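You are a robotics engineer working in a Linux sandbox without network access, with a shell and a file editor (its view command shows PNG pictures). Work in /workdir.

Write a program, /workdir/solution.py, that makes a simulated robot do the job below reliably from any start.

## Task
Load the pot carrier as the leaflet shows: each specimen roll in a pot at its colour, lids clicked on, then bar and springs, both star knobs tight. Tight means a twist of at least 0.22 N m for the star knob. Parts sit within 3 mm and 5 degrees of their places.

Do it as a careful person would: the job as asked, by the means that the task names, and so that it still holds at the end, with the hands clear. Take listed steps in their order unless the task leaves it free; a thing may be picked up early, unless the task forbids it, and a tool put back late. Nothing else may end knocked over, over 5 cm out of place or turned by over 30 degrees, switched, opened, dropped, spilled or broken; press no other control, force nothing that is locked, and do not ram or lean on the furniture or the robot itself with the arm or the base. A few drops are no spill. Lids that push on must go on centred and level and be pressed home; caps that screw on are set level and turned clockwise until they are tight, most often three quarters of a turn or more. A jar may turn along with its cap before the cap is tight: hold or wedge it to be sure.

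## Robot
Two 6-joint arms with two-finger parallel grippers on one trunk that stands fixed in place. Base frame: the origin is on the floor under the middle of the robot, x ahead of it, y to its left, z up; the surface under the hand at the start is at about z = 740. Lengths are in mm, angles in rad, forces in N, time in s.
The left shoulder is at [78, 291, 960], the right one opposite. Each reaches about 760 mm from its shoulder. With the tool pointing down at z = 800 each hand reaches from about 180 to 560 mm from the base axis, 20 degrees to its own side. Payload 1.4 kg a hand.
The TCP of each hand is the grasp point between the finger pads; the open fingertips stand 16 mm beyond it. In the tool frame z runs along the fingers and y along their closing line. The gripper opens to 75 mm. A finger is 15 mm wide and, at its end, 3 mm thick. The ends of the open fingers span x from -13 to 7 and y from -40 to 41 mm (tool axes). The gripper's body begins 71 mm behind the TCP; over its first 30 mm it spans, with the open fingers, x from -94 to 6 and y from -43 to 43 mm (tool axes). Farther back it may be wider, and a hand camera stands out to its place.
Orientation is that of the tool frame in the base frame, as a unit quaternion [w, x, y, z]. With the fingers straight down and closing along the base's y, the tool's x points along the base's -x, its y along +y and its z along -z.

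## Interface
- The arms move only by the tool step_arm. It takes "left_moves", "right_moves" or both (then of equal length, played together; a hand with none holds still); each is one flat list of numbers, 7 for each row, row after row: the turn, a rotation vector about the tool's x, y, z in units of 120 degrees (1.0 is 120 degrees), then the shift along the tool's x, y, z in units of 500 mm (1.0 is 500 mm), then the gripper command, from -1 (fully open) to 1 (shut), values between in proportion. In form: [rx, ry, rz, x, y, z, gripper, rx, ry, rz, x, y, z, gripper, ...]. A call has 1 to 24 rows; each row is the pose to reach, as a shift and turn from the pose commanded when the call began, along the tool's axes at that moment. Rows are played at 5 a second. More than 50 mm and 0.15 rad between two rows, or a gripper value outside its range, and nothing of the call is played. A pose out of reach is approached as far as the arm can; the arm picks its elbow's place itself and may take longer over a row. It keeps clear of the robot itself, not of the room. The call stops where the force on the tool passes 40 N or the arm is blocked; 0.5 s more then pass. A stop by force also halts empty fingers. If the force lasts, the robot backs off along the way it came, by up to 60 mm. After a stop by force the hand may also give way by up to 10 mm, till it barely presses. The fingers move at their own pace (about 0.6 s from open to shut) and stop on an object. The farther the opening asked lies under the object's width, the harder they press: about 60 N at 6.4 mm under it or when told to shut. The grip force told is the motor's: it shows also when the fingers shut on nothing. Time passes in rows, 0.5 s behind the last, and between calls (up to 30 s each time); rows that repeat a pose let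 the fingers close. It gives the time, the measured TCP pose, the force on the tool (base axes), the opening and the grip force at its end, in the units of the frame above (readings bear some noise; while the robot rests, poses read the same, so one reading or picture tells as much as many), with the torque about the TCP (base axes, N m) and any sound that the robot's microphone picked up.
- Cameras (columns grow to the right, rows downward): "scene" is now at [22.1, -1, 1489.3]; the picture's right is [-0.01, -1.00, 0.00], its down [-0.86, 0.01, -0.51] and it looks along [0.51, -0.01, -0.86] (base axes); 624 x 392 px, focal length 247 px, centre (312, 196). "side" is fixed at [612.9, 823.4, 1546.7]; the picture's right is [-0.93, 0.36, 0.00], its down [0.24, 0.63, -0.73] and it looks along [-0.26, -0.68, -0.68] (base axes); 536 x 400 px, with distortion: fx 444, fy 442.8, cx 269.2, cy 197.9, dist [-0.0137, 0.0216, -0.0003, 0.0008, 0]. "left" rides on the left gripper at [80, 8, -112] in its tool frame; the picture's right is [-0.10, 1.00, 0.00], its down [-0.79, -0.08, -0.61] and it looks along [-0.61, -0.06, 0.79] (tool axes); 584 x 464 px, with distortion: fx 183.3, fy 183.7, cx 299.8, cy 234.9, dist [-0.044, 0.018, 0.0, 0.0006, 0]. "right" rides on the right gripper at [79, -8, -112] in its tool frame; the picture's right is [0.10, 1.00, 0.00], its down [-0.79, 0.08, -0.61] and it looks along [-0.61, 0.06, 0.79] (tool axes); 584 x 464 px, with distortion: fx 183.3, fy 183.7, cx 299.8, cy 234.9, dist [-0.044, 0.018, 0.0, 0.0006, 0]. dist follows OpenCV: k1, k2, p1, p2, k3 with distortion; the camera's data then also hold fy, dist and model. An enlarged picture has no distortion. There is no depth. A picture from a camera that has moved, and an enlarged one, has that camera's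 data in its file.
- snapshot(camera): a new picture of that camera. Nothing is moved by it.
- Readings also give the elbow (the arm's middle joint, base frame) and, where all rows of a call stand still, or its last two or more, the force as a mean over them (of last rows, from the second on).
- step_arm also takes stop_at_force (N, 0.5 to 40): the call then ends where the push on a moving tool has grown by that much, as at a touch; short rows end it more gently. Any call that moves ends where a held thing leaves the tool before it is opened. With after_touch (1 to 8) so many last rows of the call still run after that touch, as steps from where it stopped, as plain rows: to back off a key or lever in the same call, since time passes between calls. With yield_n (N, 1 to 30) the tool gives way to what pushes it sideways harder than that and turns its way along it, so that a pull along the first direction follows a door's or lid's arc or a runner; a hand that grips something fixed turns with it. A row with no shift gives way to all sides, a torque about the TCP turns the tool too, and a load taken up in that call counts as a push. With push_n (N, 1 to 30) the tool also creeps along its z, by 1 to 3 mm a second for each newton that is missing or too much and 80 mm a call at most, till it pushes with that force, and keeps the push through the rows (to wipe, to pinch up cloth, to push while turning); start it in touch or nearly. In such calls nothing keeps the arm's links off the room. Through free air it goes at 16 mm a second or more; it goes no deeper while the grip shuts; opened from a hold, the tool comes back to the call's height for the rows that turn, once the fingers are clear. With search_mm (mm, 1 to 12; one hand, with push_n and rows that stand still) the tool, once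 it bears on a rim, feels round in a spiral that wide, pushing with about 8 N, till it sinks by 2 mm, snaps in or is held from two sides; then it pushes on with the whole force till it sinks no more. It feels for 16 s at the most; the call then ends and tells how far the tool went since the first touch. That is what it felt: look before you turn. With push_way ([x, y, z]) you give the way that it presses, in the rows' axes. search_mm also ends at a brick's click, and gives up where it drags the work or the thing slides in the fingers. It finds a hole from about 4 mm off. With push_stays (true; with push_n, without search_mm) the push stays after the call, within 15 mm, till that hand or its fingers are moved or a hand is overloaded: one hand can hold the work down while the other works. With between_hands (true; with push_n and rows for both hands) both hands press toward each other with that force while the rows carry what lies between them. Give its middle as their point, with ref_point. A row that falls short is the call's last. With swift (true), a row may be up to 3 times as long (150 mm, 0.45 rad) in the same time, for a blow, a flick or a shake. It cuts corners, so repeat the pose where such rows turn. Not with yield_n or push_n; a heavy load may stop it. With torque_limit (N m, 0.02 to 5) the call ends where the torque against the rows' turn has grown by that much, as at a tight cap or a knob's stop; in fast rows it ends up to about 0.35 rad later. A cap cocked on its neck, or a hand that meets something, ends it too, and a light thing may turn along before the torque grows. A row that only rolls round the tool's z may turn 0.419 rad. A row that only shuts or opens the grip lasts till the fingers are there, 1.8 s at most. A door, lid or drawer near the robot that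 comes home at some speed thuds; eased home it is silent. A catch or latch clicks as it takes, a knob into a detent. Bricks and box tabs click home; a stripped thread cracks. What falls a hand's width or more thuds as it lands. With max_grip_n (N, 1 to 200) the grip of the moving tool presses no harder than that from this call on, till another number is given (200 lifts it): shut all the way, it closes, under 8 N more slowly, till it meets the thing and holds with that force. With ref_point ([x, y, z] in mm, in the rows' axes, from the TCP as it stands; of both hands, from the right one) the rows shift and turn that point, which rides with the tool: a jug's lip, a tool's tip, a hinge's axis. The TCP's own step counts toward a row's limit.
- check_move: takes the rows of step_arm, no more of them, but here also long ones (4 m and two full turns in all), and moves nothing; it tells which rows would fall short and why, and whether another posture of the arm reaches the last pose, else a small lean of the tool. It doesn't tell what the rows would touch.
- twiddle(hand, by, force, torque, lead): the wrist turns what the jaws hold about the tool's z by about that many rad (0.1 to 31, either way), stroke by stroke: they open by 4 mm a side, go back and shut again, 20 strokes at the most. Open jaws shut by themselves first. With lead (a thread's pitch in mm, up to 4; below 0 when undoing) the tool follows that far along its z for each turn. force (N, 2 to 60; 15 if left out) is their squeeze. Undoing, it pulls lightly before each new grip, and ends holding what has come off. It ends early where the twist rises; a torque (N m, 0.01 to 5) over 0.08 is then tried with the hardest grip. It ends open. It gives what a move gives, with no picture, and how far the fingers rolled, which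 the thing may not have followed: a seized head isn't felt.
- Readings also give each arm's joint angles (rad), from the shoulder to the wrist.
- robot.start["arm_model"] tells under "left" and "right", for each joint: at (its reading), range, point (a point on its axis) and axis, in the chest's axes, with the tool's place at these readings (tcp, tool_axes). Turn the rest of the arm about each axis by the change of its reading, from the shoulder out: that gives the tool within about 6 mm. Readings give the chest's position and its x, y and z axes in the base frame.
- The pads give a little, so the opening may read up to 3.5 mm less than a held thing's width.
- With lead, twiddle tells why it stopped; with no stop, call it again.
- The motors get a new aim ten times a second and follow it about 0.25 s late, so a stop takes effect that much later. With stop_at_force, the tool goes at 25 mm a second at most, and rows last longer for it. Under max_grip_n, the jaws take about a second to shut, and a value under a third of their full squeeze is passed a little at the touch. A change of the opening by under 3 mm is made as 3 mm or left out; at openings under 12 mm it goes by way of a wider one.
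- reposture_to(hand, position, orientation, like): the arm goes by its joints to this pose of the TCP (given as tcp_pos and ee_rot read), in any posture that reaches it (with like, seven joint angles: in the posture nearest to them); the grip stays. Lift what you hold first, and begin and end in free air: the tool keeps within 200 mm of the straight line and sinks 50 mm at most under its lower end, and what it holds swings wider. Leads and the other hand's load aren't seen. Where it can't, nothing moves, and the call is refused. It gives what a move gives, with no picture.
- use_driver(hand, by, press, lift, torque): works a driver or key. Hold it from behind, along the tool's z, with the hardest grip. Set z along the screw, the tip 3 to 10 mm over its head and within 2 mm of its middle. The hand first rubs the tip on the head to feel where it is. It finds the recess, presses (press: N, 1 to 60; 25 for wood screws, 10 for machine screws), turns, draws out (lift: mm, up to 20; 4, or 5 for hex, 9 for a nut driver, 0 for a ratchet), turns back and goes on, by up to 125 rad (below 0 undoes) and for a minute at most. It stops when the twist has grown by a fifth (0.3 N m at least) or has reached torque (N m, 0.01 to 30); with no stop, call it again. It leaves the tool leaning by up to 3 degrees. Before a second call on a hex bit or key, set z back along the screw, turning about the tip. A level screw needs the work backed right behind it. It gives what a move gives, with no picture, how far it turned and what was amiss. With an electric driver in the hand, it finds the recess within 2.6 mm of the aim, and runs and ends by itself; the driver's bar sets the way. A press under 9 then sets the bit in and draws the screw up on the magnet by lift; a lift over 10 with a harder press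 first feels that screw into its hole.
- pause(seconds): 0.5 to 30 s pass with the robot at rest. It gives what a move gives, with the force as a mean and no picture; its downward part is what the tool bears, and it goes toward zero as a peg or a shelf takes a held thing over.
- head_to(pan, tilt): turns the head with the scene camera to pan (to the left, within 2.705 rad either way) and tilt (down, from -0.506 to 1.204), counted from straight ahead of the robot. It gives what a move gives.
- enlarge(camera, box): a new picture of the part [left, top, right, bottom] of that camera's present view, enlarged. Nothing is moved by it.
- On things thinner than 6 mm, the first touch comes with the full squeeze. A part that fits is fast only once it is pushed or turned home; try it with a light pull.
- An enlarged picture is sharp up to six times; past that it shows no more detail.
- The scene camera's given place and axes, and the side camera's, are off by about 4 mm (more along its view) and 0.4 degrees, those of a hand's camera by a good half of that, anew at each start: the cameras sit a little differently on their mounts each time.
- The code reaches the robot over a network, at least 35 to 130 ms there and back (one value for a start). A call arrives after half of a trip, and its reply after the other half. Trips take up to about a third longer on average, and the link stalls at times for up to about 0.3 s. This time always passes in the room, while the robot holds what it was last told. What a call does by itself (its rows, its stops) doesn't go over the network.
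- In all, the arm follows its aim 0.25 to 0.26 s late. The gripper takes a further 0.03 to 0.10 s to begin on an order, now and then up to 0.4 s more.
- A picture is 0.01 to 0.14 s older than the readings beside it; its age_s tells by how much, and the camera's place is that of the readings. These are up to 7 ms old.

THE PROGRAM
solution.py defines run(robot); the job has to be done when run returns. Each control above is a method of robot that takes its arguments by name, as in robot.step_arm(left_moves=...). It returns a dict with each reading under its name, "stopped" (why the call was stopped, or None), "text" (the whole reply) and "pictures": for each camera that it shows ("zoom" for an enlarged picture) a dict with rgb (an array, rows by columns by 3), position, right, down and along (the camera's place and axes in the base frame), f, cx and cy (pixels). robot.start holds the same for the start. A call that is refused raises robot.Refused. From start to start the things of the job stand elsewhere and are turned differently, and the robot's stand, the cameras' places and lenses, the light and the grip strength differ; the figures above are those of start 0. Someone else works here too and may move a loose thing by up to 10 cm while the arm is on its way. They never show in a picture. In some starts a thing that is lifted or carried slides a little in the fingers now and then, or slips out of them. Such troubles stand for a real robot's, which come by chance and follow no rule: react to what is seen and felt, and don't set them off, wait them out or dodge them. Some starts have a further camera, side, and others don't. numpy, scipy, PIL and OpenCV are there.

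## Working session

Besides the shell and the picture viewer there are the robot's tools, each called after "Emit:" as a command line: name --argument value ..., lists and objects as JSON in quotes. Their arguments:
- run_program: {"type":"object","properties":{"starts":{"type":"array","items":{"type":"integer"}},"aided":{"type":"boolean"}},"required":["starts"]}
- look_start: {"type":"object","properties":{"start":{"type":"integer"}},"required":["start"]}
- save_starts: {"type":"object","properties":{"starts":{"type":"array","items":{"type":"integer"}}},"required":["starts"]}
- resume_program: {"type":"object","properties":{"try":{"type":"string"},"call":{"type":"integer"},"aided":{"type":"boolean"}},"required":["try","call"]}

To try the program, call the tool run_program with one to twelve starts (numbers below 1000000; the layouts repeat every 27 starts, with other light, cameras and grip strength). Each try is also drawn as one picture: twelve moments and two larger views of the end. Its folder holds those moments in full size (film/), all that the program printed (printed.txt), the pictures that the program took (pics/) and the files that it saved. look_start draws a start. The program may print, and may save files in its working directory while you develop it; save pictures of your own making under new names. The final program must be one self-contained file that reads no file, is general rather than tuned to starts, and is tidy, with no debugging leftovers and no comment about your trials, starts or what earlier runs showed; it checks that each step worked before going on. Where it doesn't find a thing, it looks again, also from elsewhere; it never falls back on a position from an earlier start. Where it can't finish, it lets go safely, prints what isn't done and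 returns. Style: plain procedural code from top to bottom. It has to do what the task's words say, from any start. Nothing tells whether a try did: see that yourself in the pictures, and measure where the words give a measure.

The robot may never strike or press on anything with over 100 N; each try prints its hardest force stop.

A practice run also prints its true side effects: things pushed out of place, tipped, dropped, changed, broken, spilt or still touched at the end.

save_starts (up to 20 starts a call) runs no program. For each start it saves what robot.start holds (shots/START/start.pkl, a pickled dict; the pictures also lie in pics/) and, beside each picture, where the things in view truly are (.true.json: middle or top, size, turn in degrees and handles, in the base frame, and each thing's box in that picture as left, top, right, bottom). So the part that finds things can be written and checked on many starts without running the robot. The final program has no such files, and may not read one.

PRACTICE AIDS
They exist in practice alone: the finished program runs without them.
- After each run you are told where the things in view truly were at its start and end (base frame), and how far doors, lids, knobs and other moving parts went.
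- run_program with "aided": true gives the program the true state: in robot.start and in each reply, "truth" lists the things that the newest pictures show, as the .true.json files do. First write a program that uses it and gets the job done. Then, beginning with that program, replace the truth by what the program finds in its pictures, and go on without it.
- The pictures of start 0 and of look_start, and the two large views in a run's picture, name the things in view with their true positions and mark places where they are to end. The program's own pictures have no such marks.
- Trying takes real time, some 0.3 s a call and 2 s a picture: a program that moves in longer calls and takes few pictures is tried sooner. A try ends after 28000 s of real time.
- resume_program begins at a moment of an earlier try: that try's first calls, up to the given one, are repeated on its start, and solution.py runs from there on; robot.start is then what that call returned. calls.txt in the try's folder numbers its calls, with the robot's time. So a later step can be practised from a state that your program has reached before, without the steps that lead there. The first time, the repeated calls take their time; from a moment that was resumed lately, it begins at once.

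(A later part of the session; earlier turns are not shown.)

Emit:
run_program --starts '[200,201,202,203,204,205,206,207,208,209,210,211]'

```text
start 200: the program ran to its end; ended at 2280 s after 1499 calls; force stops 0; side effects: none; picture: runs/032_start200/film.png
truly, at the start (base frame, mm): small test pot middle [548.0, 111.0, 780.0], turned -11.0 degrees; red specimen roll middle [397.0, 110.0, 772.0], turned -107.0 degrees; small test pot middle [516.0, 206.0, 780.0], turned -21.0 degrees; yellow specimen roll middle [490.0, 364.0, 772.0], turned 28.0 degrees; small test pot middle [776.0, 211.0, 780.0], turned -126.0 degrees; green specimen roll middle [360.0, -27.0, 772.0], turned 95.0 degrees; small test pot middle [636.0, -14.0, 780.0], turned -76.0 degrees; blue specimen roll middle [361.0, 181.0, 772.0], turned -134.0 degrees; clamp bar middle [474.0, -83.0, 747.0], turned -88.0 degrees; clamp spring middle [387.0, -407.0, 750.0], turned -140.0 degrees; clamp spring middle [351.0, -470.0, 750.0], turned 25.0 degrees; test pot lid middle [460.0, -319.0, 748.0], turned -90.0 degrees; test pot lid middle [565.0, -472.0, 748.0], turned 33.0 degrees; test pot lid middle [624.0, -316.0, 748.0], turned 101.0 degrees; test pot lid middle [711.0, -410.0, 748.0], turned -5.0 degrees; star knob middle [344.0, -282.0, 752.0], turned 99.0 degrees
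truly, at the end (base frame, mm): small test pot middle [550.0, -208.0, 792.0], turned 34.0 degrees; red specimen roll middle [548.0, 7.0, 788.0], turned -91.0 degrees; small test pot middle [549.0, 8.0, 792.0], turned -85.0 degrees; yellow specimen roll middle [546.0, -67.0, 788.0], turned -92.0 degrees; small test pot middle [550.0, -64.0, 792.0], turned -145.0 degrees; green specimen roll middle [550.0, -136.0, 788.0], turned 71.0 degrees; small test pot middle [550.0, -135.0, 792.0], turned -144.0 degrees; blue specimen roll middle [549.0, -206.0, 788.0], turned 167.0 degrees; clamp bar middle [550.0, -99.0, 846.0], turned -90.0 degrees; clamp spring middle [550.0, -265.0, 863.0], turned -116.0 degrees; clamp spring middle [550.0, 66.0, 863.0], turned 114.0 degrees; test pot lid middle [550.0, -135.0, 831.0], turned -93.0 degrees; test pot lid middle [549.0, 8.0, 831.0], turned 92.0 degrees; test pot lid middle [550.0, -64.0, 831.0], turned 147.0 degrees; test pot lid middle [550.0, -208.0, 831.0], turned 52.0 degrees; star knob middle [550.0, 65.0, 886.0], turned 65.0 degrees
Mishap: the pot 1 is not where it was
The carrier is loaded.

start 201: the program ran to its end; ended at 2091 s after 1398 calls; force stops 0; side effects: none; picture: runs/032_start201/film.png
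truly, at the start (base frame, mm): small test pot middle [613.0, 353.0, 780.0], turned -129.0 degrees; red specimen roll middle [279.0, 369.0, 772.0], turned -5.0 degrees; small test pot middle [458.0, 274.0, 780.0], turned -46.0 degrees; yellow specimen roll middle [390.0, 500.0, 772.0], turned -72.0 degrees; small test pot middle [701.0, 353.0, 780.0], turned -54.0 degrees; green specimen roll middle [362.0, 318.0, 772.0], turned 159.0 degrees; small test pot middle [634.0, 202.0, 780.0], turned 66.0 degrees; blue specimen roll middle [449.0, 385.0, 772.0], turned -38.0 degrees; clamp bar middle [379.0, 25.0, 747.0], turned -83.0 degrees; clamp spring middle [317.0, -91.0, 750.0], turned 0.0 degrees; clamp spring middle [278.0, -220.0, 750.0], turned -66.0 degrees; test pot lid middle [494.0, -192.0, 748.0], turned -16.0 degrees; test pot lid middle [352.0, -329.0, 748.0], turned -74.0 degrees; test pot lid middle [635.0, -93.0, 748.0], turned 28.0 degrees; test pot lid middle [587.0, -360.0, 748.0], turned -44.0 degrees; star knob middle [375.0, -201.0, 752.0], turned 0.0 degrees
truly, at the end (base frame, mm): small test pot middle [499.0, -58.0, 792.0], turned 164.0 degrees; red specimen roll middle [499.0, 159.0, 788.0], turned -52.0 degrees; small test pot middle [499.0, 14.0, 792.0], turned -51.0 degrees; yellow specimen roll middle [500.0, 86.0, 788.0], turned -93.0 degrees; small test pot middle [499.0, 157.0, 792.0], turned 2.0 degrees; green specimen roll middle [498.0, 15.0, 788.0], turned 123.0 degrees; small test pot middle [499.0, 86.0, 792.0], turned 38.0 degrees; blue specimen roll middle [498.0, -58.0, 788.0], turned -88.0 degrees; clamp bar middle [499.0, 50.0, 846.0], turned -90.0 degrees; clamp spring middle [500.0, 215.0, 863.0], turned 46.0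 degrees; clamp spring middle [500.0, -116.0, 863.0], turned -98.0 degrees; test pot lid middle [499.0, 14.0, 831.0], turned -48.0 degrees; test pot lid middle [499.0, 157.0, 831.0], turned 26.0 degrees; test pot lid middle [499.0, -58.0, 831.0], turned -48.0 degrees; test pot lid middle [499.0, 86.0, 831.0], turned 4.0 degrees; star knob middle [500.0, -115.0, 886.0], turned 18.0 degrees
The carrier is loaded.

start 202: the program ran to its end; ended at 2062 s after 1412 calls; force stops 0; side effects: none; picture: runs/032_start202/film.png
truly, at the start (base frame, mm): small test pot middle [515.0, 300.0, 780.0], turned 114.0 degrees; red specimen roll middle [444.0, 167.0, 772.0], turned 160.0 degrees; small test pot middle [627.0, 122.0, 780.0], turned 147.0 degrees; yellow specimen roll middle [428.0, 385.0, 772.0], turned -109.0 degrees; small test pot middle [681.0, 277.0, 780.0], turned -65.0 degrees; green specimen roll middle [369.0, 205.0, 772.0], turned -107.0 degrees; small test pot middle [609.0, 214.0, 780.0], turned -87.0 degrees; blue specimen roll middle [396.0, 273.0, 772.0], turned -57.0 degrees; clamp bar middle [396.0, -57.0, 747.0], turned -88.0 degrees; clamp spring middle [365.0, -333.0, 750.0], turned 90.0 degrees; clamp spring middle [312.0, -345.0, 750.0], turned 126.0 degrees; test pot lid middle [490.0, -270.0, 748.0], turned 134.0 degrees; test pot lid middle [380.0, -487.0, 748.0], turned -8.0 degrees; test pot lid middle [657.0, -267.0, 748.0], turned 148.0 degrees; test pot lid middle [674.0, -435.0, 748.0], turned -159.0 degrees; star knob middle [520.0, -377.0, 752.0], turned -68.0 degrees
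truly, at the end (base frame, mm): small test pot middle [549.0, -158.0, 792.0], turned 71.0 degrees; red specimen roll middle [545.0, 59.0, 788.0], turned 170.0 degrees; small test pot middle [550.0, -14.0, 792.0], turned 101.0 degrees; yellow specimen roll middle [549.0, -12.0, 788.0], turned -155.0 degrees; small test pot middle [549.0, -86.0, 792.0], turned -113.0 degrees; green specimen roll middle [547.0, -85.0, 788.0], turned -142.0 degrees; small test pot middle [549.0, 58.0, 792.0], turned 5.0 degrees; blue specimen roll middle [549.0, -157.0, 788.0], turned -113.0 degrees; clamp bar middle [549.0, -50.0, 846.0], turned -90.0 degrees; clamp spring middle [551.0, 115.0, 863.0], turned -164.0 degrees; clamp spring middle [549.0, -215.0, 863.0], turned 165.0 degrees; test pot lid middle [550.0, -14.0, 831.0], turned 130.0 degrees; test pot lid middle [549.0, -158.0, 831.0], turned -21.0 degrees; test pot lid middle [549.0, 58.0, 831.0], turned -178.0 degrees; test pot lid middle [549.0, -86.0, 831.0], turned -112.0 degrees; star knob middle [550.0, -215.0, 886.0], turned -54.0 degrees
Mishap: the left arm was stopped on its way
The carrier is loaded.

start 203: the program ran to its end; ended at 1899 s after 1321 calls; force stops 0; side effects: none; picture: runs/032_start203/film.png
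truly, at the start (base frame, mm): small test pot middle [332.0, 328.0, 780.0], turned -20.0 degrees; red specimen roll middle [267.0, 185.0, 772.0], turned -40.0 degrees; small test pot middle [466.0, 222.0, 780.0], turned -104.0 degrees; yellow specimen roll middle [251.0, 405.0, 772.0], turned -98.0 degrees; small test pot middle [606.0, 350.0, 780.0], turned -38.0 degrees; green specimen roll middle [232.0, 45.0, 772.0], turned -54.0 degrees; small test pot middle [515.0, 299.0, 780.0], turned -156.0 degrees; blue specimen roll middle [241.0, 302.0, 772.0], turned -91.0 degrees; clamp bar middle [308.0, -35.0, 747.0], turned -97.0 degrees; clamp spring middle [382.0, -216.0, 750.0], turned 0.0 degrees; clamp spring middle [296.0, -288.0, 750.0], turned 142.0 degrees; test pot lid middle [588.0, -263.0, 748.0], turned -66.0 degrees; test pot lid middle [466.0, -319.0, 748.0], turned -123.0 degrees; test pot lid middle [641.0, -362.0, 748.0], turned 80.0 degrees; test pot lid middle [511.0, -434.0, 748.0], turned 41.0 degrees; star knob middle [383.0, -317.0, 752.0], turned -161.0 degrees
truly, at the end (base frame, mm): small test pot middle [450.0, -86.0, 792.0], turned -82.0 degrees; red specimen roll middle [449.0, 58.0, 788.0], turned -109.0 degrees; small test pot middle [449.0, -158.0, 792.0], turned -144.0 degrees; yellow specimen roll middle [450.0, -12.0, 788.0], turned -129.0 degrees; small test pot middle [450.0, -14.0, 792.0], turned -100.0 degrees; green specimen roll middle [450.0, -86.0, 788.0], turned -53.0 degrees; small test pot middle [449.0, 58.0, 792.0], turned 109.0 degrees; blue specimen roll middle [447.0, -159.0, 788.0], turned -69.0 degrees; clamp bar middle [450.0, -49.0, 846.0], turned -90.0 degrees; clamp spring middle [450.0, -214.0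, 863.0], turned 10.0 degrees; clamp spring middle [451.0, 116.0, 863.0], turned 124.0 degrees; test pot lid middle [450.0, -86.0, 831.0], turned -29.0 degrees; test pot lid middle [449.0, 58.0, 831.0], turned -72.0 degrees; test pot lid middle [449.0, -158.0, 831.0], turned 160.0 degrees; test pot lid middle [450.0, -14.0, 831.0], turned 105.0 degrees; star knob middle [450.0, 115.0, 886.0], turned -111.0 degrees
Mishap: the left arm was stopped on its way
The carrier is loaded.

start 204: the program ran to its end; ended at 2395 s after 1195 calls; force stops 0; side effects: none; picture: runs/032_start204/film.png
truly, at the start (base frame, mm): small test pot middle [300.0, 381.0, 780.0], turned -134.0 degrees; red specimen roll middle [260.0, 303.0, 772.0], turned -47.0 degrees; small test pot middle [413.0, 288.0, 780.0], turned -37.0 degrees; yellow specimen roll middle [403.0, 411.0, 772.0], turned 98.0 degrees; small test pot middle [521.0, 466.0, 780.0], turned 129.0 degrees; green specimen roll middle [318.0, 299.0, 772.0], turned 83.0 degrees; small test pot middle [522.0, 212.0, 780.0], turned -52.0 degrees; blue specimen roll middle [266.0, 502.0, 772.0], turned 118.0 degrees; clamp bar middle [338.0, 30.0, 747.0], turned -96.0 degrees; clamp spring middle [208.0, -165.0, 750.0], turned -72.0 degrees; clamp spring middle [312.0, -389.0, 750.0], turned 120.0 degrees; test pot lid middle [424.0, -172.0, 748.0], turned -25.0 degrees; test pot lid middle [411.0, -305.0, 748.0], turned 37.0 degrees; test pot lid middle [549.0, -142.0, 748.0], turned -105.0 degrees; test pot lid middle [516.0, -294.0, 748.0], turned -94.0 degrees; star knob middle [257.0, -256.0, 752.0], turned 79.0 degrees
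truly, at the end (base frame, mm): small test pot middle [450.0, -58.0, 792.0], turned 100.0 degrees; red specimen roll middle [451.0, 159.0, 788.0], turned -55.0 degrees; small test pot middle [450.0, 13.0, 792.0], turned -108.0 degrees; yellow specimen roll middle [450.0, 83.0, 788.0], turned 52.0 degrees; small test pot middle [450.0, 85.0, 792.0], turned 51.0 degrees; green specimen roll middle [451.0, 14.0, 788.0], turned 47.0 degrees; small test pot middle [451.0, 158.0, 792.0], turned -115.0 degrees; blue specimen roll middle [451.0, -63.0, 788.0], turned 12.0 degrees; clamp bar middle [450.0, 49.0, 846.0], turned -90.0 degrees; clamp spring middle [208.0, -165.0, 750.0], turned -72.0 degrees; clamp spring middle [312.0, -389.0, 750.0], turned 120.0 degrees; test pot lid middle [450.0, -58.0, 831.0], turned 97.0 degrees; test pot lid middle [451.0, 158.0, 831.0], turned 87.0 degrees; test pot lid middle [450.0, 13.0, 831.0], turned -78.0 degrees; test pot lid middle [450.0, 85.0, 831.0], turned -50.0 degrees; star knob middle [257.0, -256.0, 752.0], turned 79.0 degrees
Mishap: the spring 2 is not where it was
Mishap: cannot find: spring 2
Mishap: cannot find: spring 2
Mishap: cannot find: spring 2
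Mishap: cannot find: spring 2
Mishap: cannot find: spring 2
Mishap: cannot find: spring 2
Mishap: cannot find: spring 2
Not done: spring 1 of 2 is not loaded; spring 2 of 2 is not loaded; knob 1 of 2 is not loaded; knob 1 of 2 is not fastened; knob 2 of 2 is not loaded; knob 2 of 2 is not fastened

start 205: the program ran to its end; ended at 2104 s after 1343 calls; force stops 0; side effects: none; picture: runs/032_start205/film.png
truly, at the start (base frame, mm): small test pot middle [322.0, 164.0, 780.0], turned 148.0 degrees; red specimen roll middle [426.0, 181.0, 772.0], turned -160.0 degrees; small test pot middle [511.0, 169.0, 780.0], turned -88.0 degrees; yellow specimen roll middle [440.0, 349.0, 772.0], turned -120.0 degrees; small test pot middle [486.0, 256.0, 780.0], turned -133.0 degrees; green specimen roll middle [418.0, 122.0, 772.0], turned 43.0 degrees; small test pot middle [569.0, 257.0, 780.0], turned 141.0 degrees; blue specimen roll middle [377.0, 351.0, 772.0], turned 154.0 degrees; clamp bar middle [357.0, -133.0, 747.0], turned -82.0 degrees; clamp spring middle [348.0, -405.0, 750.0], turned -170.0 degrees; clamp spring middle [309.0, -449.0, 750.0], turned 164.0 degrees; test pot lid middle [470.0, -313.0, 748.0], turned -80.0 degrees; test pot lid middle [541.0, -423.0, 748.0], turned -93.0 degrees; test pot lid middle [608.0, -339.0, 748.0], turned -153.0 degrees; test pot lid middle [699.0, -412.0, 748.0], turned 110.0 degrees; star knob middle [365.0, -355.0, 752.0], turned -167.0 degrees
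truly, at the end (base frame, mm): small test pot middle [499.0, -86.0, 792.0], turned 137.0 degrees; red specimen roll middle [500.0, 59.0, 788.0], turned -147.0 degrees; small test pot middle [499.0, 58.0, 792.0], turned 140.0 degrees; yellow specimen roll middle [501.0, -15.0, 788.0], turned -162.0 degrees; small test pot middle [500.0, -158.0, 792.0], turned -172.0 degrees; green specimen roll middle [499.0, -86.0, 788.0], turned 20.0 degrees; small test pot middle [501.0, -14.0, 792.0], turned 93.0 degrees; blue specimen roll middle [503.0, -161.0, 788.0], turned 75.0 degrees; clamp bar middle [499.0, -51.0, 846.0], turned -90.0 degrees; clamp spring middle [499.0, -215.0, 863.0], turned -80.0 degrees; clamp spring middle [500.0, 115.0, 863.0], turned -87.0 degrees; test pot lid middle [499.0, 58.0, 831.0], turned -40.0 degrees; test pot lid middle [501.0, -14.0, 831.0], turned -41.0 degrees; test pot lid middle [499.0, -86.0, 831.0], turned -105.0 degrees; test pot lid middle [500.0, -158.0, 831.0], turned 85.0 degrees; star knob middle [500.0, 115.0, 886.0], turned -110.0 degrees
The carrier is loaded.

start 206: the program ran to its end; ended at 1991 s after 1371 calls; force stops 0; side effects: none; picture: runs/032_start206/film.png
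truly, at the start (base frame, mm): small test pot middle [436.0, 200.0, 780.0], turned -46.0 degrees; red specimen roll middle [346.0, 110.0, 772.0], turned -14.0 degrees; small test pot middle [540.0, 142.0, 780.0], turned 152.0 degrees; yellow specimen roll middle [465.0, 274.0, 772.0], turned -116.0 degrees; small test pot middle [592.0, 254.0, 780.0], turned 167.0 degrees; green specimen roll middle [444.0, 130.0, 772.0], turned 158.0 degrees; small test pot middle [637.0, 30.0, 780.0], turned -169.0 degrees; blue specimen roll middle [358.0, 165.0, 772.0], turned 111.0 degrees; clamp bar middle [442.0, -108.0, 747.0], turned -102.0 degrees; clamp spring middle [351.0, -213.0, 750.0], turned 141.0 degrees; clamp spring middle [383.0, -454.0, 750.0], turned -120.0 degrees; test pot lid middle [527.0, -352.0, 748.0], turned -93.0 degrees; test pot lid middle [471.0, -471.0, 748.0], turned 166.0 degrees; test pot lid middle [657.0, -368.0, 748.0], turned 54.0 degrees; test pot lid middle [585.0, -463.0, 748.0], turned -4.0 degrees; star knob middle [444.0, -348.0, 752.0], turned -66.0 degrees
truly, at the end (base frame, mm): small test pot middle [550.0, -208.0, 792.0], turned -148.0 degrees; red specimen roll middle [548.0, 7.0, 788.0], turned -37.0 degrees; small test pot middle [549.0, -136.0, 792.0], turned 85.0 degrees; yellow specimen roll middle [548.0, -63.0, 788.0], turned -149.0 degrees; small test pot middle [550.0, -63.0, 792.0], turned 130.0 degrees; green specimen roll middle [546.0, -137.0, 788.0], turned 128.0 degrees; small test pot middle [549.0, 8.0, 792.0], turned -158.0 degrees; blue specimen roll middle [549.0, -207.0, 788.0], turned 53.0 degrees; clamp bar middle [549.0, -99.0, 846.0], turned -90.0 degrees; clamp spring middle [549.0, -264.0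, 863.0], turned 128.0 degrees; clamp spring middle [550.0, 65.0, 863.0], turned -47.0 degrees; test pot lid middle [549.0, 8.0, 831.0], turned -48.0 degrees; test pot lid middle [550.0, -63.0, 831.0], turned -133.0 degrees; test pot lid middle [550.0, -208.0, 831.0], turned 12.0 degrees; test pot lid middle [549.0, -136.0, 831.0], turned 56.0 degrees; star knob middle [550.0, 65.0, 886.0], turned -48.0 degrees
The carrier is loaded.

start 207: the program ran to its end; ended at 1048 s after 520 calls; force stops 0; side effects: none; picture: runs/032_start207/film.png
truly, at the start (base frame, mm): small test pot middle [537.0, 302.0, 780.0], turned -1.0 degrees; red specimen roll middle [387.0, 113.0, 772.0], turned -61.0 degrees; small test pot middle [537.0, 138.0, 780.0], turned -97.0 degrees; yellow specimen roll middle [438.0, 226.0, 772.0], turned 24.0 degrees; small test pot middle [813.0, 235.0, 780.0], turned -98.0 degrees; green specimen roll middle [469.0, 136.0, 772.0], turned 2.0 degrees; small test pot middle [655.0, 189.0, 780.0], turned -50.0 degrees; blue specimen roll middle [402.0, 308.0, 772.0], turned 130.0 degrees; clamp bar middle [484.0, -130.0, 747.0], turned -96.0 degrees; clamp spring middle [428.0, -349.0, 750.0], turned 175.0 degrees; clamp spring middle [389.0, -562.0, 750.0], turned -164.0 degrees; test pot lid middle [577.0, -344.0, 748.0], turned -115.0 degrees; test pot lid middle [558.0, -458.0, 748.0], turned -80.0 degrees; test pot lid middle [777.0, -383.0, 748.0], turned 52.0 degrees; test pot lid middle [667.0, -437.0, 748.0], turned -52.0 degrees; star knob middle [458.0, -414.0, 752.0], turned -76.0 degrees
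truly, at the end (base frame, mm): small test pot middle [600.0, -208.0, 792.0], turned -124.0 degrees; red specimen roll middle [387.0, 113.0, 772.0], turned -61.0 degrees; small test pot middle [600.0, -136.0, 792.0], turned -165.0 degrees; yellow specimen roll middle [438.0, 226.0, 772.0], turned 24.0 degrees; small test pot middle [883.0, 187.0, 780.0], turned -98.0 degrees; green specimen roll middle [469.0, 136.0, 772.0], turned 2.0 degrees; small test pot middle [600.0, -64.0, 792.0], turned -79.0 degrees; blue specimen roll middle [402.0, 308.0, 772.0], turned 130.0 degrees; clamp bar middle [484.0, -130.0, 747.0], turned -96.0 degrees; clamp spring middle [428.0, -349.0, 750.0], turned 175.0 degrees; clamp spring middle [389.0, -562.0, 750.0], turned -164.0 degrees; test pot lid middle [577.0, -344.0, 748.0], turned -115.0 degrees; test pot lid middle [558.0, -458.0, 748.0], turned -80.0 degrees; test pot lid middle [777.0, -383.0, 748.0], turned 52.0 degrees; test pot lid middle [667.0, -437.0, 748.0], turned -52.0 degrees; star knob middle [458.0, -414.0, 752.0], turned -76.0 degrees
Mishap: the pot 2 is not where it was
Mishap: cannot find: pot 2
Mishap: cannot find: pot 2
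Mishap: cannot find: pot 2
Mishap: the pot 2 is out of reach
Mishap: the pot 2 is out of reach
Mishap: the pot 2 is out of reach
Mishap: the pot 2 is out of reach
Not done: pot 4 of 4 is not loaded; roll 1 of 4 is not loaded; roll 2 of 4 is not loaded; roll 3 of 4 is not loaded; roll 4 of 4 is not loaded; lid 1 of 4 is not loaded; lid 1 of 4 is not fastened; lid 2 of 4 is not loaded; lid 2 of 4 is not fastened; lid 3 of 4 is not loaded; lid 3 of 4 is not fastened; lid 4 of 4 is not loaded; lid 4 of 4 is not fastened; bar 1 of 1 is not loaded; bar 1 of 1 is not fastened; spring 1 of 2 is not loaded; spring 2 of 2 is not loaded; knob 1 of 2 is not loaded; knob 1 of 2 is not fastened; knob 2 of 2 is not loaded; knob 2 of 2 is not fastened

start 208: the program ran to its end; ended at 2082 s after 1482 calls; force stops 0; side effects: none; picture: runs/032_start208/film.png
truly, at the start (base frame, mm): small test pot middle [539.0, 262.0, 780.0], turned -116.0 degrees; red specimen roll middle [358.0, 176.0, 772.0], turned -30.0 degrees; small test pot middle [430.0, 193.0, 780.0], turned -84.0 degrees; yellow specimen roll middle [382.0, 332.0, 772.0], turned -90.0 degrees; small test pot middle [608.0, 342.0, 780.0], turned 162.0 degrees; green specimen roll middle [348.0, 54.0, 772.0], turned -80.0 degrees; small test pot middle [625.0, 185.0, 780.0], turned 69.0 degrees; blue specimen roll middle [506.0, 179.0, 772.0], turned -120.0 degrees; clamp bar middle [447.0, -55.0, 747.0], turned 97.0 degrees; clamp spring middle [403.0, -270.0, 750.0], turned -124.0 degrees; clamp spring middle [432.0, -362.0, 750.0], turned -104.0 degrees; test pot lid middle [537.0, -264.0, 748.0], turned -122.0 degrees; test pot lid middle [655.0, -494.0, 748.0], turned -76.0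 degrees; test pot lid middle [622.0, -213.0, 748.0], turned -102.0 degrees; test pot lid middle [757.0, -344.0, 748.0], turned -84.0 degrees; star knob middle [373.0, -346.0, 752.0], turned -113.0 degrees
truly, at the end (base frame, mm): small test pot middle [549.0, -86.0, 792.0], turned -156.0 degrees; small test pot middle [549.0, -158.0, 792.0], turned 179.0 degrees; yellow specimen roll middle [547.0, -12.0, 788.0], turned -129.0 degrees; small test pot middle [549.0, -14.0, 792.0], turned 113.0 degrees; green specimen roll middle [547.0, -90.0, 788.0], turned -110.0 degrees; small test pot middle [550.0, 58.0, 792.0], turned 7.0 degrees; blue specimen roll middle [547.0, -157.0, 788.0], turned -169.0 degrees; clamp bar middle [550.0, -50.0, 846.0], turned 90.0 degrees; clamp spring middle [550.0, -215.0, 863.0], turned -119.0 degrees; clamp spring middle [550.0, 116.0, 863.0], turned -54.0 degrees; test pot lid middle [549.0, -14.0, 831.0], turned -161.0 degrees; test pot lid middle [550.0, 58.0, 831.0], turned -20.0 degrees; test pot lid middle [549.0, -158.0, 831.0], turned -41.0 degrees; test pot lid middle [549.0, -86.0, 831.0], turned -39.0 degrees; star knob middle [550.0, 115.0, 886.0], turned -45.0 degrees; star knob middle [550.0, -215.0, 886.0], turned 174.0 degrees
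Mishap: the blue roll cannot be set down as it is held
The carrier is loaded.

start 209: the program ran to its end; ended at 2281 s after 1482 calls; force stops 0; side effects: none; picture: runs/032_start209/film.png
truly, at the start (base frame, mm): small test pot middle [489.0, 482.0, 780.0], turned 21.0 degrees; red specimen roll middle [405.0, 226.0, 772.0], turned 179.0 degrees; small test pot middle [515.0, 301.0, 780.0], turned 124.0 degrees; yellow specimen roll middle [391.0, 537.0, 772.0], turned -142.0 degrees; small test pot middle [636.0, 395.0, 780.0], turned -33.0 degrees; green specimen roll middle [344.0, 111.0, 772.0], turned -63.0 degrees; small test pot middle [676.0, 306.0, 780.0], turned 40.0 degrees; blue specimen roll middle [363.0, 424.0, 772.0], turned -47.0 degrees; clamp bar middle [428.0, -1.0, 747.0], turned -98.0 degrees; clamp spring middle [387.0, -225.0, 750.0], turned -84.0 degrees; clamp spring middle [391.0, -339.0, 750.0], turned 92.0 degrees; test pot lid middle [637.0, -86.0, 748.0], turned -67.0 degrees; test pot lid middle [515.0, -364.0, 748.0], turned -171.0 degrees; test pot lid middle [534.0, -179.0, 748.0], turned -98.0 degrees; test pot lid middle [636.0, -212.0, 748.0], turned 92.0 degrees; star knob middle [437.0, -281.0, 752.0], turned -91.0 degrees
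truly, at the end (base frame, mm): small test pot middle [550.0, 14.0, 792.0], turned -38.0 degrees; red specimen roll middle [548.0, 158.0, 788.0], turned -173.0 degrees; small test pot middle [550.0, -58.0, 792.0], turned 88.0 degrees; yellow specimen roll middle [550.0, 86.0, 788.0], turned 160.0 degrees; small test pot middle [551.0, 86.0, 792.0], turned -90.0 degrees; green specimen roll middle [549.0, 13.0, 788.0], turned -60.0 degrees; small test pot middle [549.0, 159.0, 792.0], turned 95.0 degrees; blue specimen roll middle [546.0, -59.0, 788.0], turned -117.0 degrees; clamp bar middle [550.0, 50.0, 846.0], turned -90.0 degrees; clamp spring middle [551.0, -115.0, 863.0], turned -77.0 degrees; clamp spring middle [549.0, 216.0, 863.0], turned 178.0 degrees; test pot lid middle [550.0, -58.0, 831.0], turned -48.0 degrees; test pot lid middle [550.0, 14.0, 831.0], turned -46.0 degrees; test pot lid middle [551.0, 86.0, 831.0], turned -122.0 degrees; test pot lid middle [549.0, 159.0, 831.0], turned 110.0 degrees; star knob middle [550.0, 215.0, 886.0], turned -22.0 degrees
The carrier is loaded.

start 210: the program ran to its end; ended at 2198 s after 1548 calls; force stops 0; side effects: none; picture: runs/032_start210/film.png
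truly, at the start (base frame, mm): small test pot middle [463.0, 465.0, 780.0], turned 131.0 degrees; red specimen roll middle [352.0, 364.0, 772.0], turned 60.0 degrees; small test pot middle [467.0, 375.0, 780.0], turned -16.0 degrees; yellow specimen roll middle [360.0, 459.0, 772.0], turned -9.0 degrees; small test pot middle [702.0, 440.0, 780.0], turned -84.0 degrees; green specimen roll middle [383.0, 299.0, 772.0], turned -120.0 degrees; small test pot middle [589.0, 230.0, 780.0], turned -132.0 degrees; blue specimen roll middle [275.0, 438.0, 772.0], turned 106.0 degrees; clamp bar middle [333.0, 25.0, 747.0], turned -99.0 degrees; clamp spring middle [359.0, -223.0, 750.0], turned -95.0 degrees; clamp spring middle [283.0, -360.0, 750.0], turned 96.0 degrees; test pot lid middle [507.0, -260.0, 748.0], turned -3.0 degrees; test pot lid middle [531.0, -350.0, 748.0], turned 100.0 degrees; test pot lid middle [622.0, -152.0, 748.0], turned 8.0 degrees; test pot lid middle [652.0, -231.0, 748.0], turned -90.0 degrees; star knob middle [332.0, -271.0, 752.0], turned -162.0 degrees
truly, at the end (base frame, mm): small test pot middle [500.0, -59.0, 792.0], turned 64.0 degrees; red specimen roll middle [501.0, 159.0, 788.0], turned 12.0 degrees; small test pot middle [500.0, 14.0, 792.0], turned -84.0 degrees; yellow specimen roll middle [503.0, 85.0, 788.0], turned -65.0 degrees; small test pot middle [500.0, 157.0, 792.0], turned -42.0 degrees; green specimen roll middle [500.0, 13.0, 788.0], turned -153.0 degrees; small test pot middle [500.0, 85.0, 792.0], turned 180.0 degrees; blue specimen roll middle [500.0, -54.0, 788.0], turned -3.0 degrees; clamp bar middle [500.0, 50.0, 846.0], turned -90.0 degrees; clamp spring middle [499.0, 215.0, 863.0], turned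 -18.0 degrees; clamp spring middle [500.0, -115.0, 863.0], turned 175.0 degrees; test pot lid middle [500.0, 157.0, 831.0], turned 60.0 degrees; test pot lid middle [500.0, 85.0, 831.0], turned 147.0 degrees; test pot lid middle [500.0, 14.0, 831.0], turned 40.0 degrees; test pot lid middle [500.0, -59.0, 831.0], turned -20.0 degrees; star knob middle [500.0, 215.0, 886.0], turned -72.0 degrees
Mishap: the bar has not caught both posts
Mishap: the right arm was stopped on its way
The carrier is loaded.

start 211: the program ran to its end; ended at 1968 s after 1300 calls; force stops 0; side effects: none; picture: runs/032_start211/film.png
truly, at the start (base frame, mm): small test pot middle [430.0, 302.0, 780.0], turned -154.0 degrees; red specimen roll middle [229.0, 79.0, 772.0], turned -107.0 degrees; small test pot middle [453.0, 169.0, 780.0], turned -60.0 degrees; yellow specimen roll middle [273.0, 368.0, 772.0], turned 171.0 degrees; small test pot middle [509.0, 321.0, 780.0], turned 54.0 degrees; green specimen roll middle [263.0, 199.0, 772.0], turned 137.0 degrees; small test pot middle [604.0, 155.0, 780.0], turned 157.0 degrees; blue specimen roll middle [331.0, 272.0, 772.0], turned -159.0 degrees; clamp bar middle [352.0, -41.0, 747.0], turned -97.0 degrees; clamp spring middle [318.0, -281.0, 750.0], turned -151.0 degrees; clamp spring middle [254.0, -379.0, 750.0], turned 127.0 degrees; test pot lid middle [550.0, -144.0, 748.0], turned 61.0 degrees; test pot lid middle [379.0, -365.0, 748.0], turned 147.0 degrees; test pot lid middle [514.0, -264.0, 748.0], turned -42.0 degrees; test pot lid middle [484.0, -405.0, 748.0], turned 14.0 degrees; star knob middle [235.0, -296.0, 752.0], turned 70.0 degrees
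truly, at the end (base frame, mm): small test pot middle [450.0, -86.0, 792.0], turned 150.0 degrees; red specimen roll middle [450.0, 59.0, 788.0], turned -111.0 degrees; small test pot middle [449.0, 58.0, 792.0], turned -170.0 degrees; yellow specimen roll middle [448.0, -13.0, 788.0], turned 151.0 degrees; small test pot middle [449.0, -158.0, 792.0], turned 6.0 degrees; green specimen roll middle [448.0, -86.0, 788.0], turned 97.0 degrees; small test pot middle [450.0, -14.0, 792.0], turned 120.0 degrees; blue specimen roll middle [447.0, -155.0, 788.0], turned -166.0 degrees; clamp bar middle [449.0, -51.0, 846.0], turned -90.0 degrees; clamp spring middle [450.0, 114.0, 863.0], turned -157.0 degrees; clamp spring middle [450.0, -215.0, 863.0], turned 161.0 degrees; test pot lid middle [449.0, -158.0, 831.0], turned 58.0 degrees; test pot lid middle [449.0, 58.0, 831.0], turned -152.0 degrees; test pot lid middle [450.0, -86.0, 831.0], turned 0.0 degrees; test pot lid middle [450.0, -14.0, 831.0], turned 95.0 degrees; star knob middle [450.0, -215.0, 886.0], turned 176.0 degrees
Mishap: something seems to have moved: lid 3
Mishap: the right arm was stopped on its way
The carrier is loaded.
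```

View /workdir/runs/032_start204/film.png

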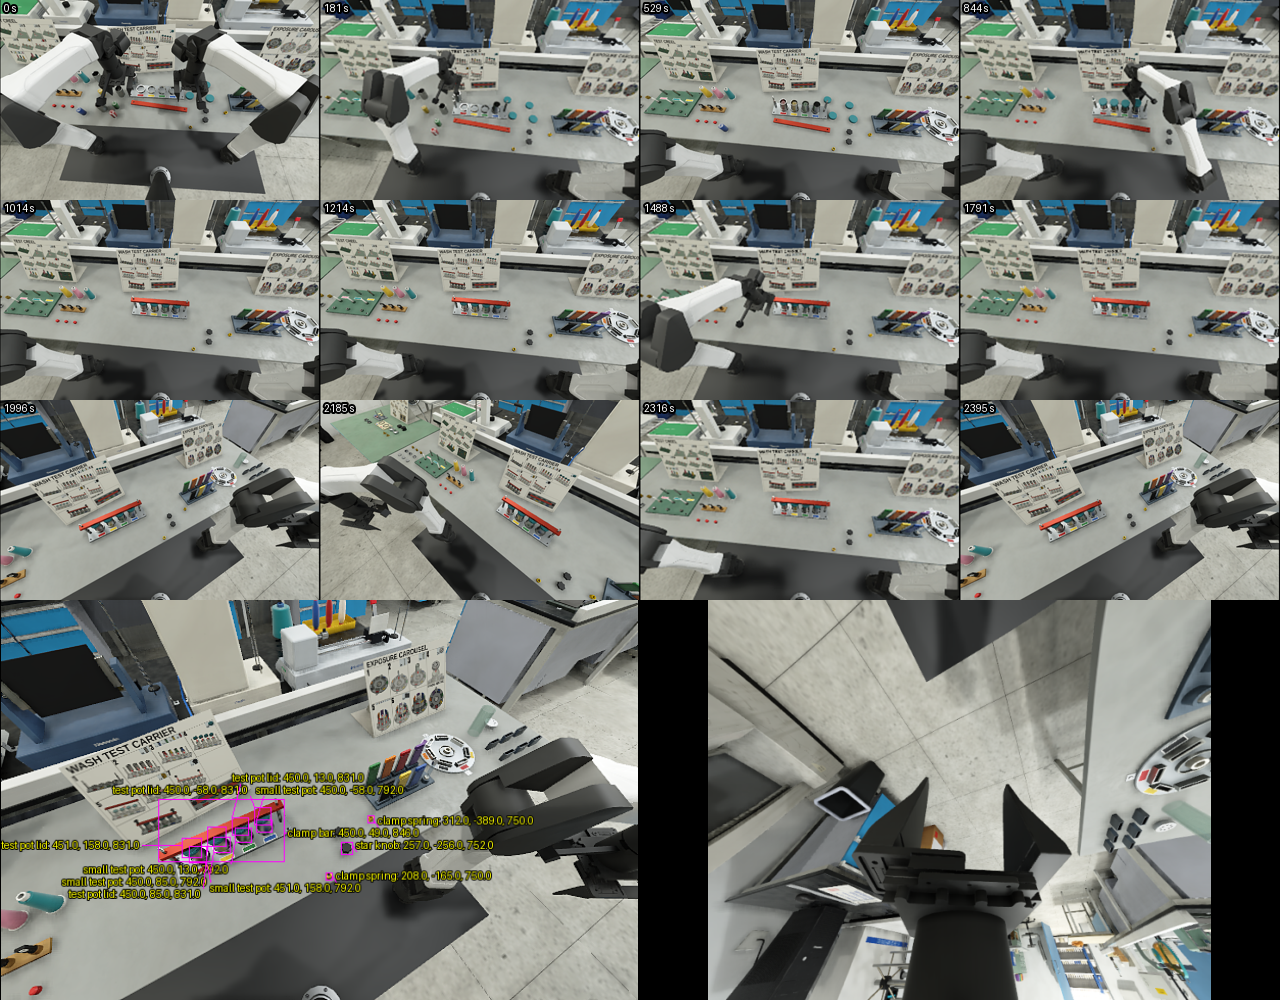

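View /workdir/runs/032_start207/film.png

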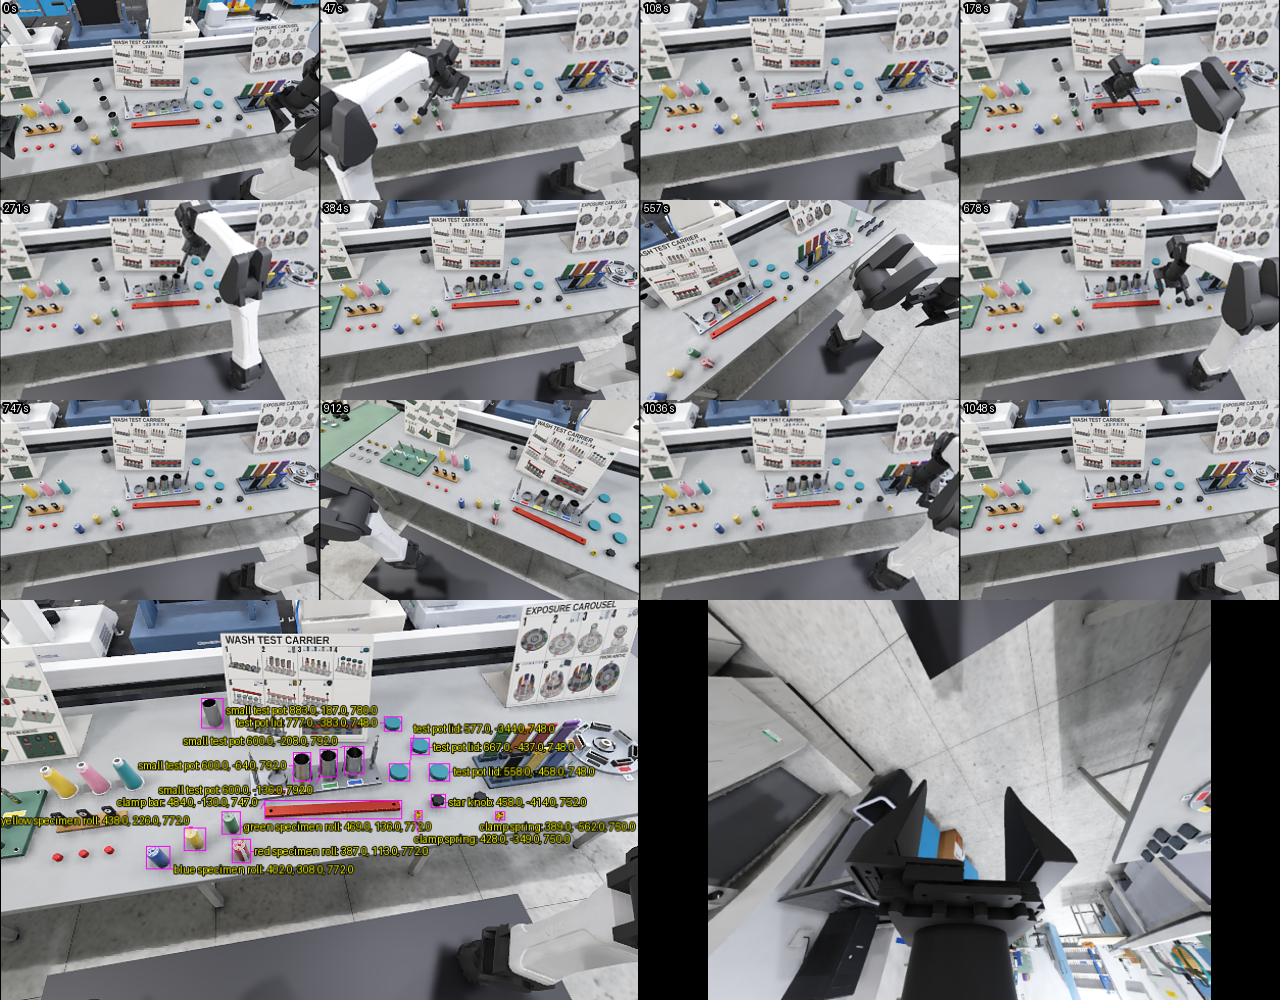

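```bash
cd /workdir; cp solution.py final_032.py; cat src/g_survey.py; ls runs/032_start204 | head; ls runs/032_start204/pics | wc -l
```

```text
# ----------------------------------------------------------------------------
# Getting to know the bench and the arms
# ----------------------------------------------------------------------------

PARK = np.array([2.1, 0.0, 0.15, -0.25, 0.0, 0.0])
PARTS = {"bar": ("bar", ()), **{f"{colour} roll": ("roll", (colour,)) for colour in COLOURS},
         **{f"{kind} {number + 1}": (kind, ()) for kind, count in (("lid", 4), ("pot", 4), ("spring", 2), ("knob", 2))
            for number in range(count)}}

last_seen = {}  # the last poses of the parts that have got away
inspected = []  # the places that a hand has looked at closely in the present survey


def park(hand):
    """Swing an arm out of the way, and out of the head's view."""
    goal, q = PARK * [SIDE[hand], 1, 1, 1, 1, 1], joints_now(hand)
    if np.abs(goal - q).max() < 0.15:
        return
    if room:
        travel(hand, goal)
    else:
        glide(hand, [lifted(hand, where(hand), max(1010 - where(hand)[2, 3], 0)), np.r_[q[0], goal[1:]], goal])


def go_aloft(hand, place, height, yaw, lean):
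    """Bring a hand over a place, or as near to it as it can be at ease."""
    maps, points = relief(), hand_points(hand, WIDEST)
    place = shoulder(hand) + turn(2, bearing(hand, place)) @ [max(distance_from(hand, place), 260), 0, 0]
    options = [lifted(hand, hand_pose([*place[:2], TABLE + height], yaw, lean), rise, back) for back in (0, 60, 120) for rise in (0, 50, 100)]
    options = [q for q in options if q is not None]
    arms[hand]["asked"] = WIDEST
    travel(hand, min(options, key=lambda q: crowding(maps, [tool_pose(hand, q)], points)[0], default=None))


def look_at_fingertips(hand):
    """Learn how a hand's camera sits from a picture of the open fingertips."""
    add_thing("fingertips", "fingertips", np.eye(4))
    put("fingertips", hand, np.eye(4), [0.1, 0.1, 0.1, 0, 0, 0])
    view = picture(hand, box_around(picture(hand), apply(where(hand), block((-15, 5), (-42, 42), (0, 20))), 10))
    view["mask"] = np.zeros(view["size"][::-1], np.uint8)
    fit_view(view, ["fingertips"])
    if DEBUG: show(view)
    del things["fingertips"]


def calibrate(hand):
    """Learn an arm's errors and its camera's mount from pictures of the bench and of its own fingertips."""
    middle = where("carrier")[:3, 3]
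    for swing, share, height, yaw, lean in ((0.3, 0.6, 270, -0.7, 0.15), (0, 0.75, 210, 0, 0.35), (-0.1, 0.8, 200, 0.7, 0.3)):
        direction = bearing(hand, middle) + swing * SIDE[hand]
        place = shoulder(hand) + turn(2, direction) @ [min(share * distance_from(hand, middle), 440), 0, 0]
        go_aloft(hand, place, height, direction + yaw * SIDE[hand], lean)
        look(hand, [apply(where("carrier"), [x, -40, 20]) for x in POST_X], 30)
        look_at_fingertips(hand)
    if DEBUG: log('  calibrated', hand, np.degrees(value((hand, 'offset'))), value((hand, 'mount')), value((hand, 'base'))[:3])
    arms[hand]["calibrated"] = True


def use(hand):
    """Make way for a hand, and calibrate it the first time."""
    park("right" if hand == "left" else "left")
    if "calibrated" not in arms[hand]:
        calibrate(hand)


def scene_views(pan):
    """The head's picture of the bench, and six enlarged parts of it."""
    turn_head(pan)
    whole = picture("scene")
    return [whole] + [picture("scene", np.tile(whole["size"], 2) * [left, top, left + 0.32, top + 0.32])
                      for left in (0.065, 0.34, 0.615) for top in (0.18, 0.435)]


def hand_views(place, swing):
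    """A hand's picture of a place on the bench and an enlarged one, kept with the pose that its camera had."""
    hand = nearer_hand(place)
    yaw = bearing(hand, place) + swing
    use(hand)
    go_aloft(hand, place - turn(2, yaw) @ [70, 0, 0], 180, yaw, 0.25)
    views = [picture(hand)]
    box = box_around(views[0], [[*place[:2], TABLE + 30]], 130)
    views += [] if box is None else [picture(hand, box)]
    for view in views:
        fit_view(view, list(things))
        if DEBUG: show(view)
    for view in views:
        view.update(mask=robot_mask(view), pose=camera_frame(view)[0], camera=None)
    return views


def inspect(looks, place):
    """Add a hand's pictures of a place from two sides to these looks."""
    inspected.append(place)
    if DEBUG: log('  inspect', place)
    looks += [hand_views(place, swing) for swing in (0.8, -0.8)]


def shows(support):
    """Whether a part was found where it is believed to be, or was too much hidden to tell."""
    return support[0] < 0.25 or support[1] > 0.38


def lose(name):
    """Note that a part has got away."""
    last_seen[name] = where(name)
    del things[name]


def lose_moved(views):
    """Fit the loose parts to new pictures, and lose those that are not where they were."""
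    for name in loose():
        unsettle(name, 1.5)
    supports = [fit_view(view, list(things)) for view in views]
    for name in loose():
        shares = np.array([support[name] for support in supports])
        if shares[:, 0].max() > 0.5 and shares.prod(1).sum() < 0.5 * shares[:, 0].sum():
            lose(name)


def watch_bench():
    """See from the head that no loose part has been moved; a part that merely shows badly is doubted only once."""
    support = look_from_head([where(name)[:3, 3] for name in ["carrier", *loose()]], 70)[1]
    moved = [name for name in loose() if support[name][0] > 0.6 and support[name][1] < 0.3 and "doubted" not in things[name]]
    for name in moved:
        things[name]["doubted"] = True
    require(not moved, "something seems to have moved: " + ", ".join(moved))


def missing():
    return [name for name in PARTS if name not in things]


def find_missing(looks, near=True):
    """Search all the pictures of these looks for the missing parts, then map what else stands on the bench."""
    views = [view for views in looks for view in views]
    for name in missing():
        search(views, name, *PARTS[name], last_seen.get(name) if near else None)
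        if DEBUG: (name in last_seen or name not in things or len(looks) > 1) and log('  found', name, name in things and (middle_of(name), round(tilt_of(name))), last_seen.get(name, np.eye(4))[:3, 3])
    heights = np.full(BENCH.shape[:2], np.nan, np.float32)
    for seen in [*map(map_clutter, looks), room.get("foreign", np.nan)]:
        heights = np.where(np.isnan(heights), seen, heights)
    if not missing():
        heights = room["foreign"] = np.fmin(heights, room.get("foreign", np.nan))
    note_clutter(heights)
    if DEBUG: show_clutter(heights)
    if not missing():
        for name in loose():  # what seems to stand amid foreign things may be a mere likeness
            if clutter_round(middle_of(name)) > 0.25 and all(np.linalg.norm(middle_of(name) - place) > 60 for place in inspected):
                place = middle_of(name)
                del things[name]
                inspect(looks, place)
                return find_missing(looks, near)
    return heights


def hidden_first(heights):
    """Places spread over the bench round the carrier; first those round which least has been seen."""
    places = apply(where("carrier"), block((-390, -195, 0, 195, 390), (-130, 90), [0]))
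    unseen = cv2.blur(np.isnan(heights).astype(np.float32), (65, 65))
    return places[np.argsort(-sample_at(unseen, (places[:, 1::-1] - BENCH[0, 0, ::-1]) / CELL), kind="stable")]


def find_carrier():
    for pan in link["reply"]["head pan, tilt"][0] + np.array([0, 0.6, -0.6, 1.2, -1.2]):
        if "carrier" not in things:
            search(scene_views(np.clip(pan, -2.7, 2.7)), "carrier", "carrier")
    require("carrier" in things, "the carrier is not to be seen")


def survey():
    """Find every part that is not yet known or has got away: from the head, then from the hands, then to the sides."""
    for hand in SIDE:
        park(hand)
    find_carrier()
    ahead = np.arctan2(*where("carrier")[1::-1, 3])
    looks = [scene_views(ahead)]
    inspected.clear()
    lose_moved(looks[0])
    heights = find_missing(looks)
    for hand in SIDE:
        if "calibrated" not in arms[hand] and distance_from(hand, where("carrier")[:3, 3]) < 800:
            use(hand)
    for name, last in list(last_seen.items()):
        if name in things and (tilt_of(name) > 18 or np.linalg.norm((where(name) - last)[:2, 3]) < 8):
            lose(name)  # the head alone cannot be sure of it
        if name not in things:
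            inspect(looks, apply(last_seen[name], [0, 0, SIZE[PARTS[name][0]][1] / 2]))
            heights = find_missing(looks)
    if missing() and last_seen:
        heights = find_missing(looks, near=False)
    for place in hidden_first(heights):
        if missing():
            looks.append(hand_views(place, 0))
            find_missing(looks)
    for pan in (ahead + 0.6, ahead - 0.6):
        if missing():
            for hand in SIDE:
                park(hand)
            looks.append(scene_views(pan))
            find_missing(looks)
    require(not missing(), "cannot find: " + ", ".join(missing()))
    last_seen.clear()
calls.txt
film
film.png
pics
printed.txt
solution.py
1130
```

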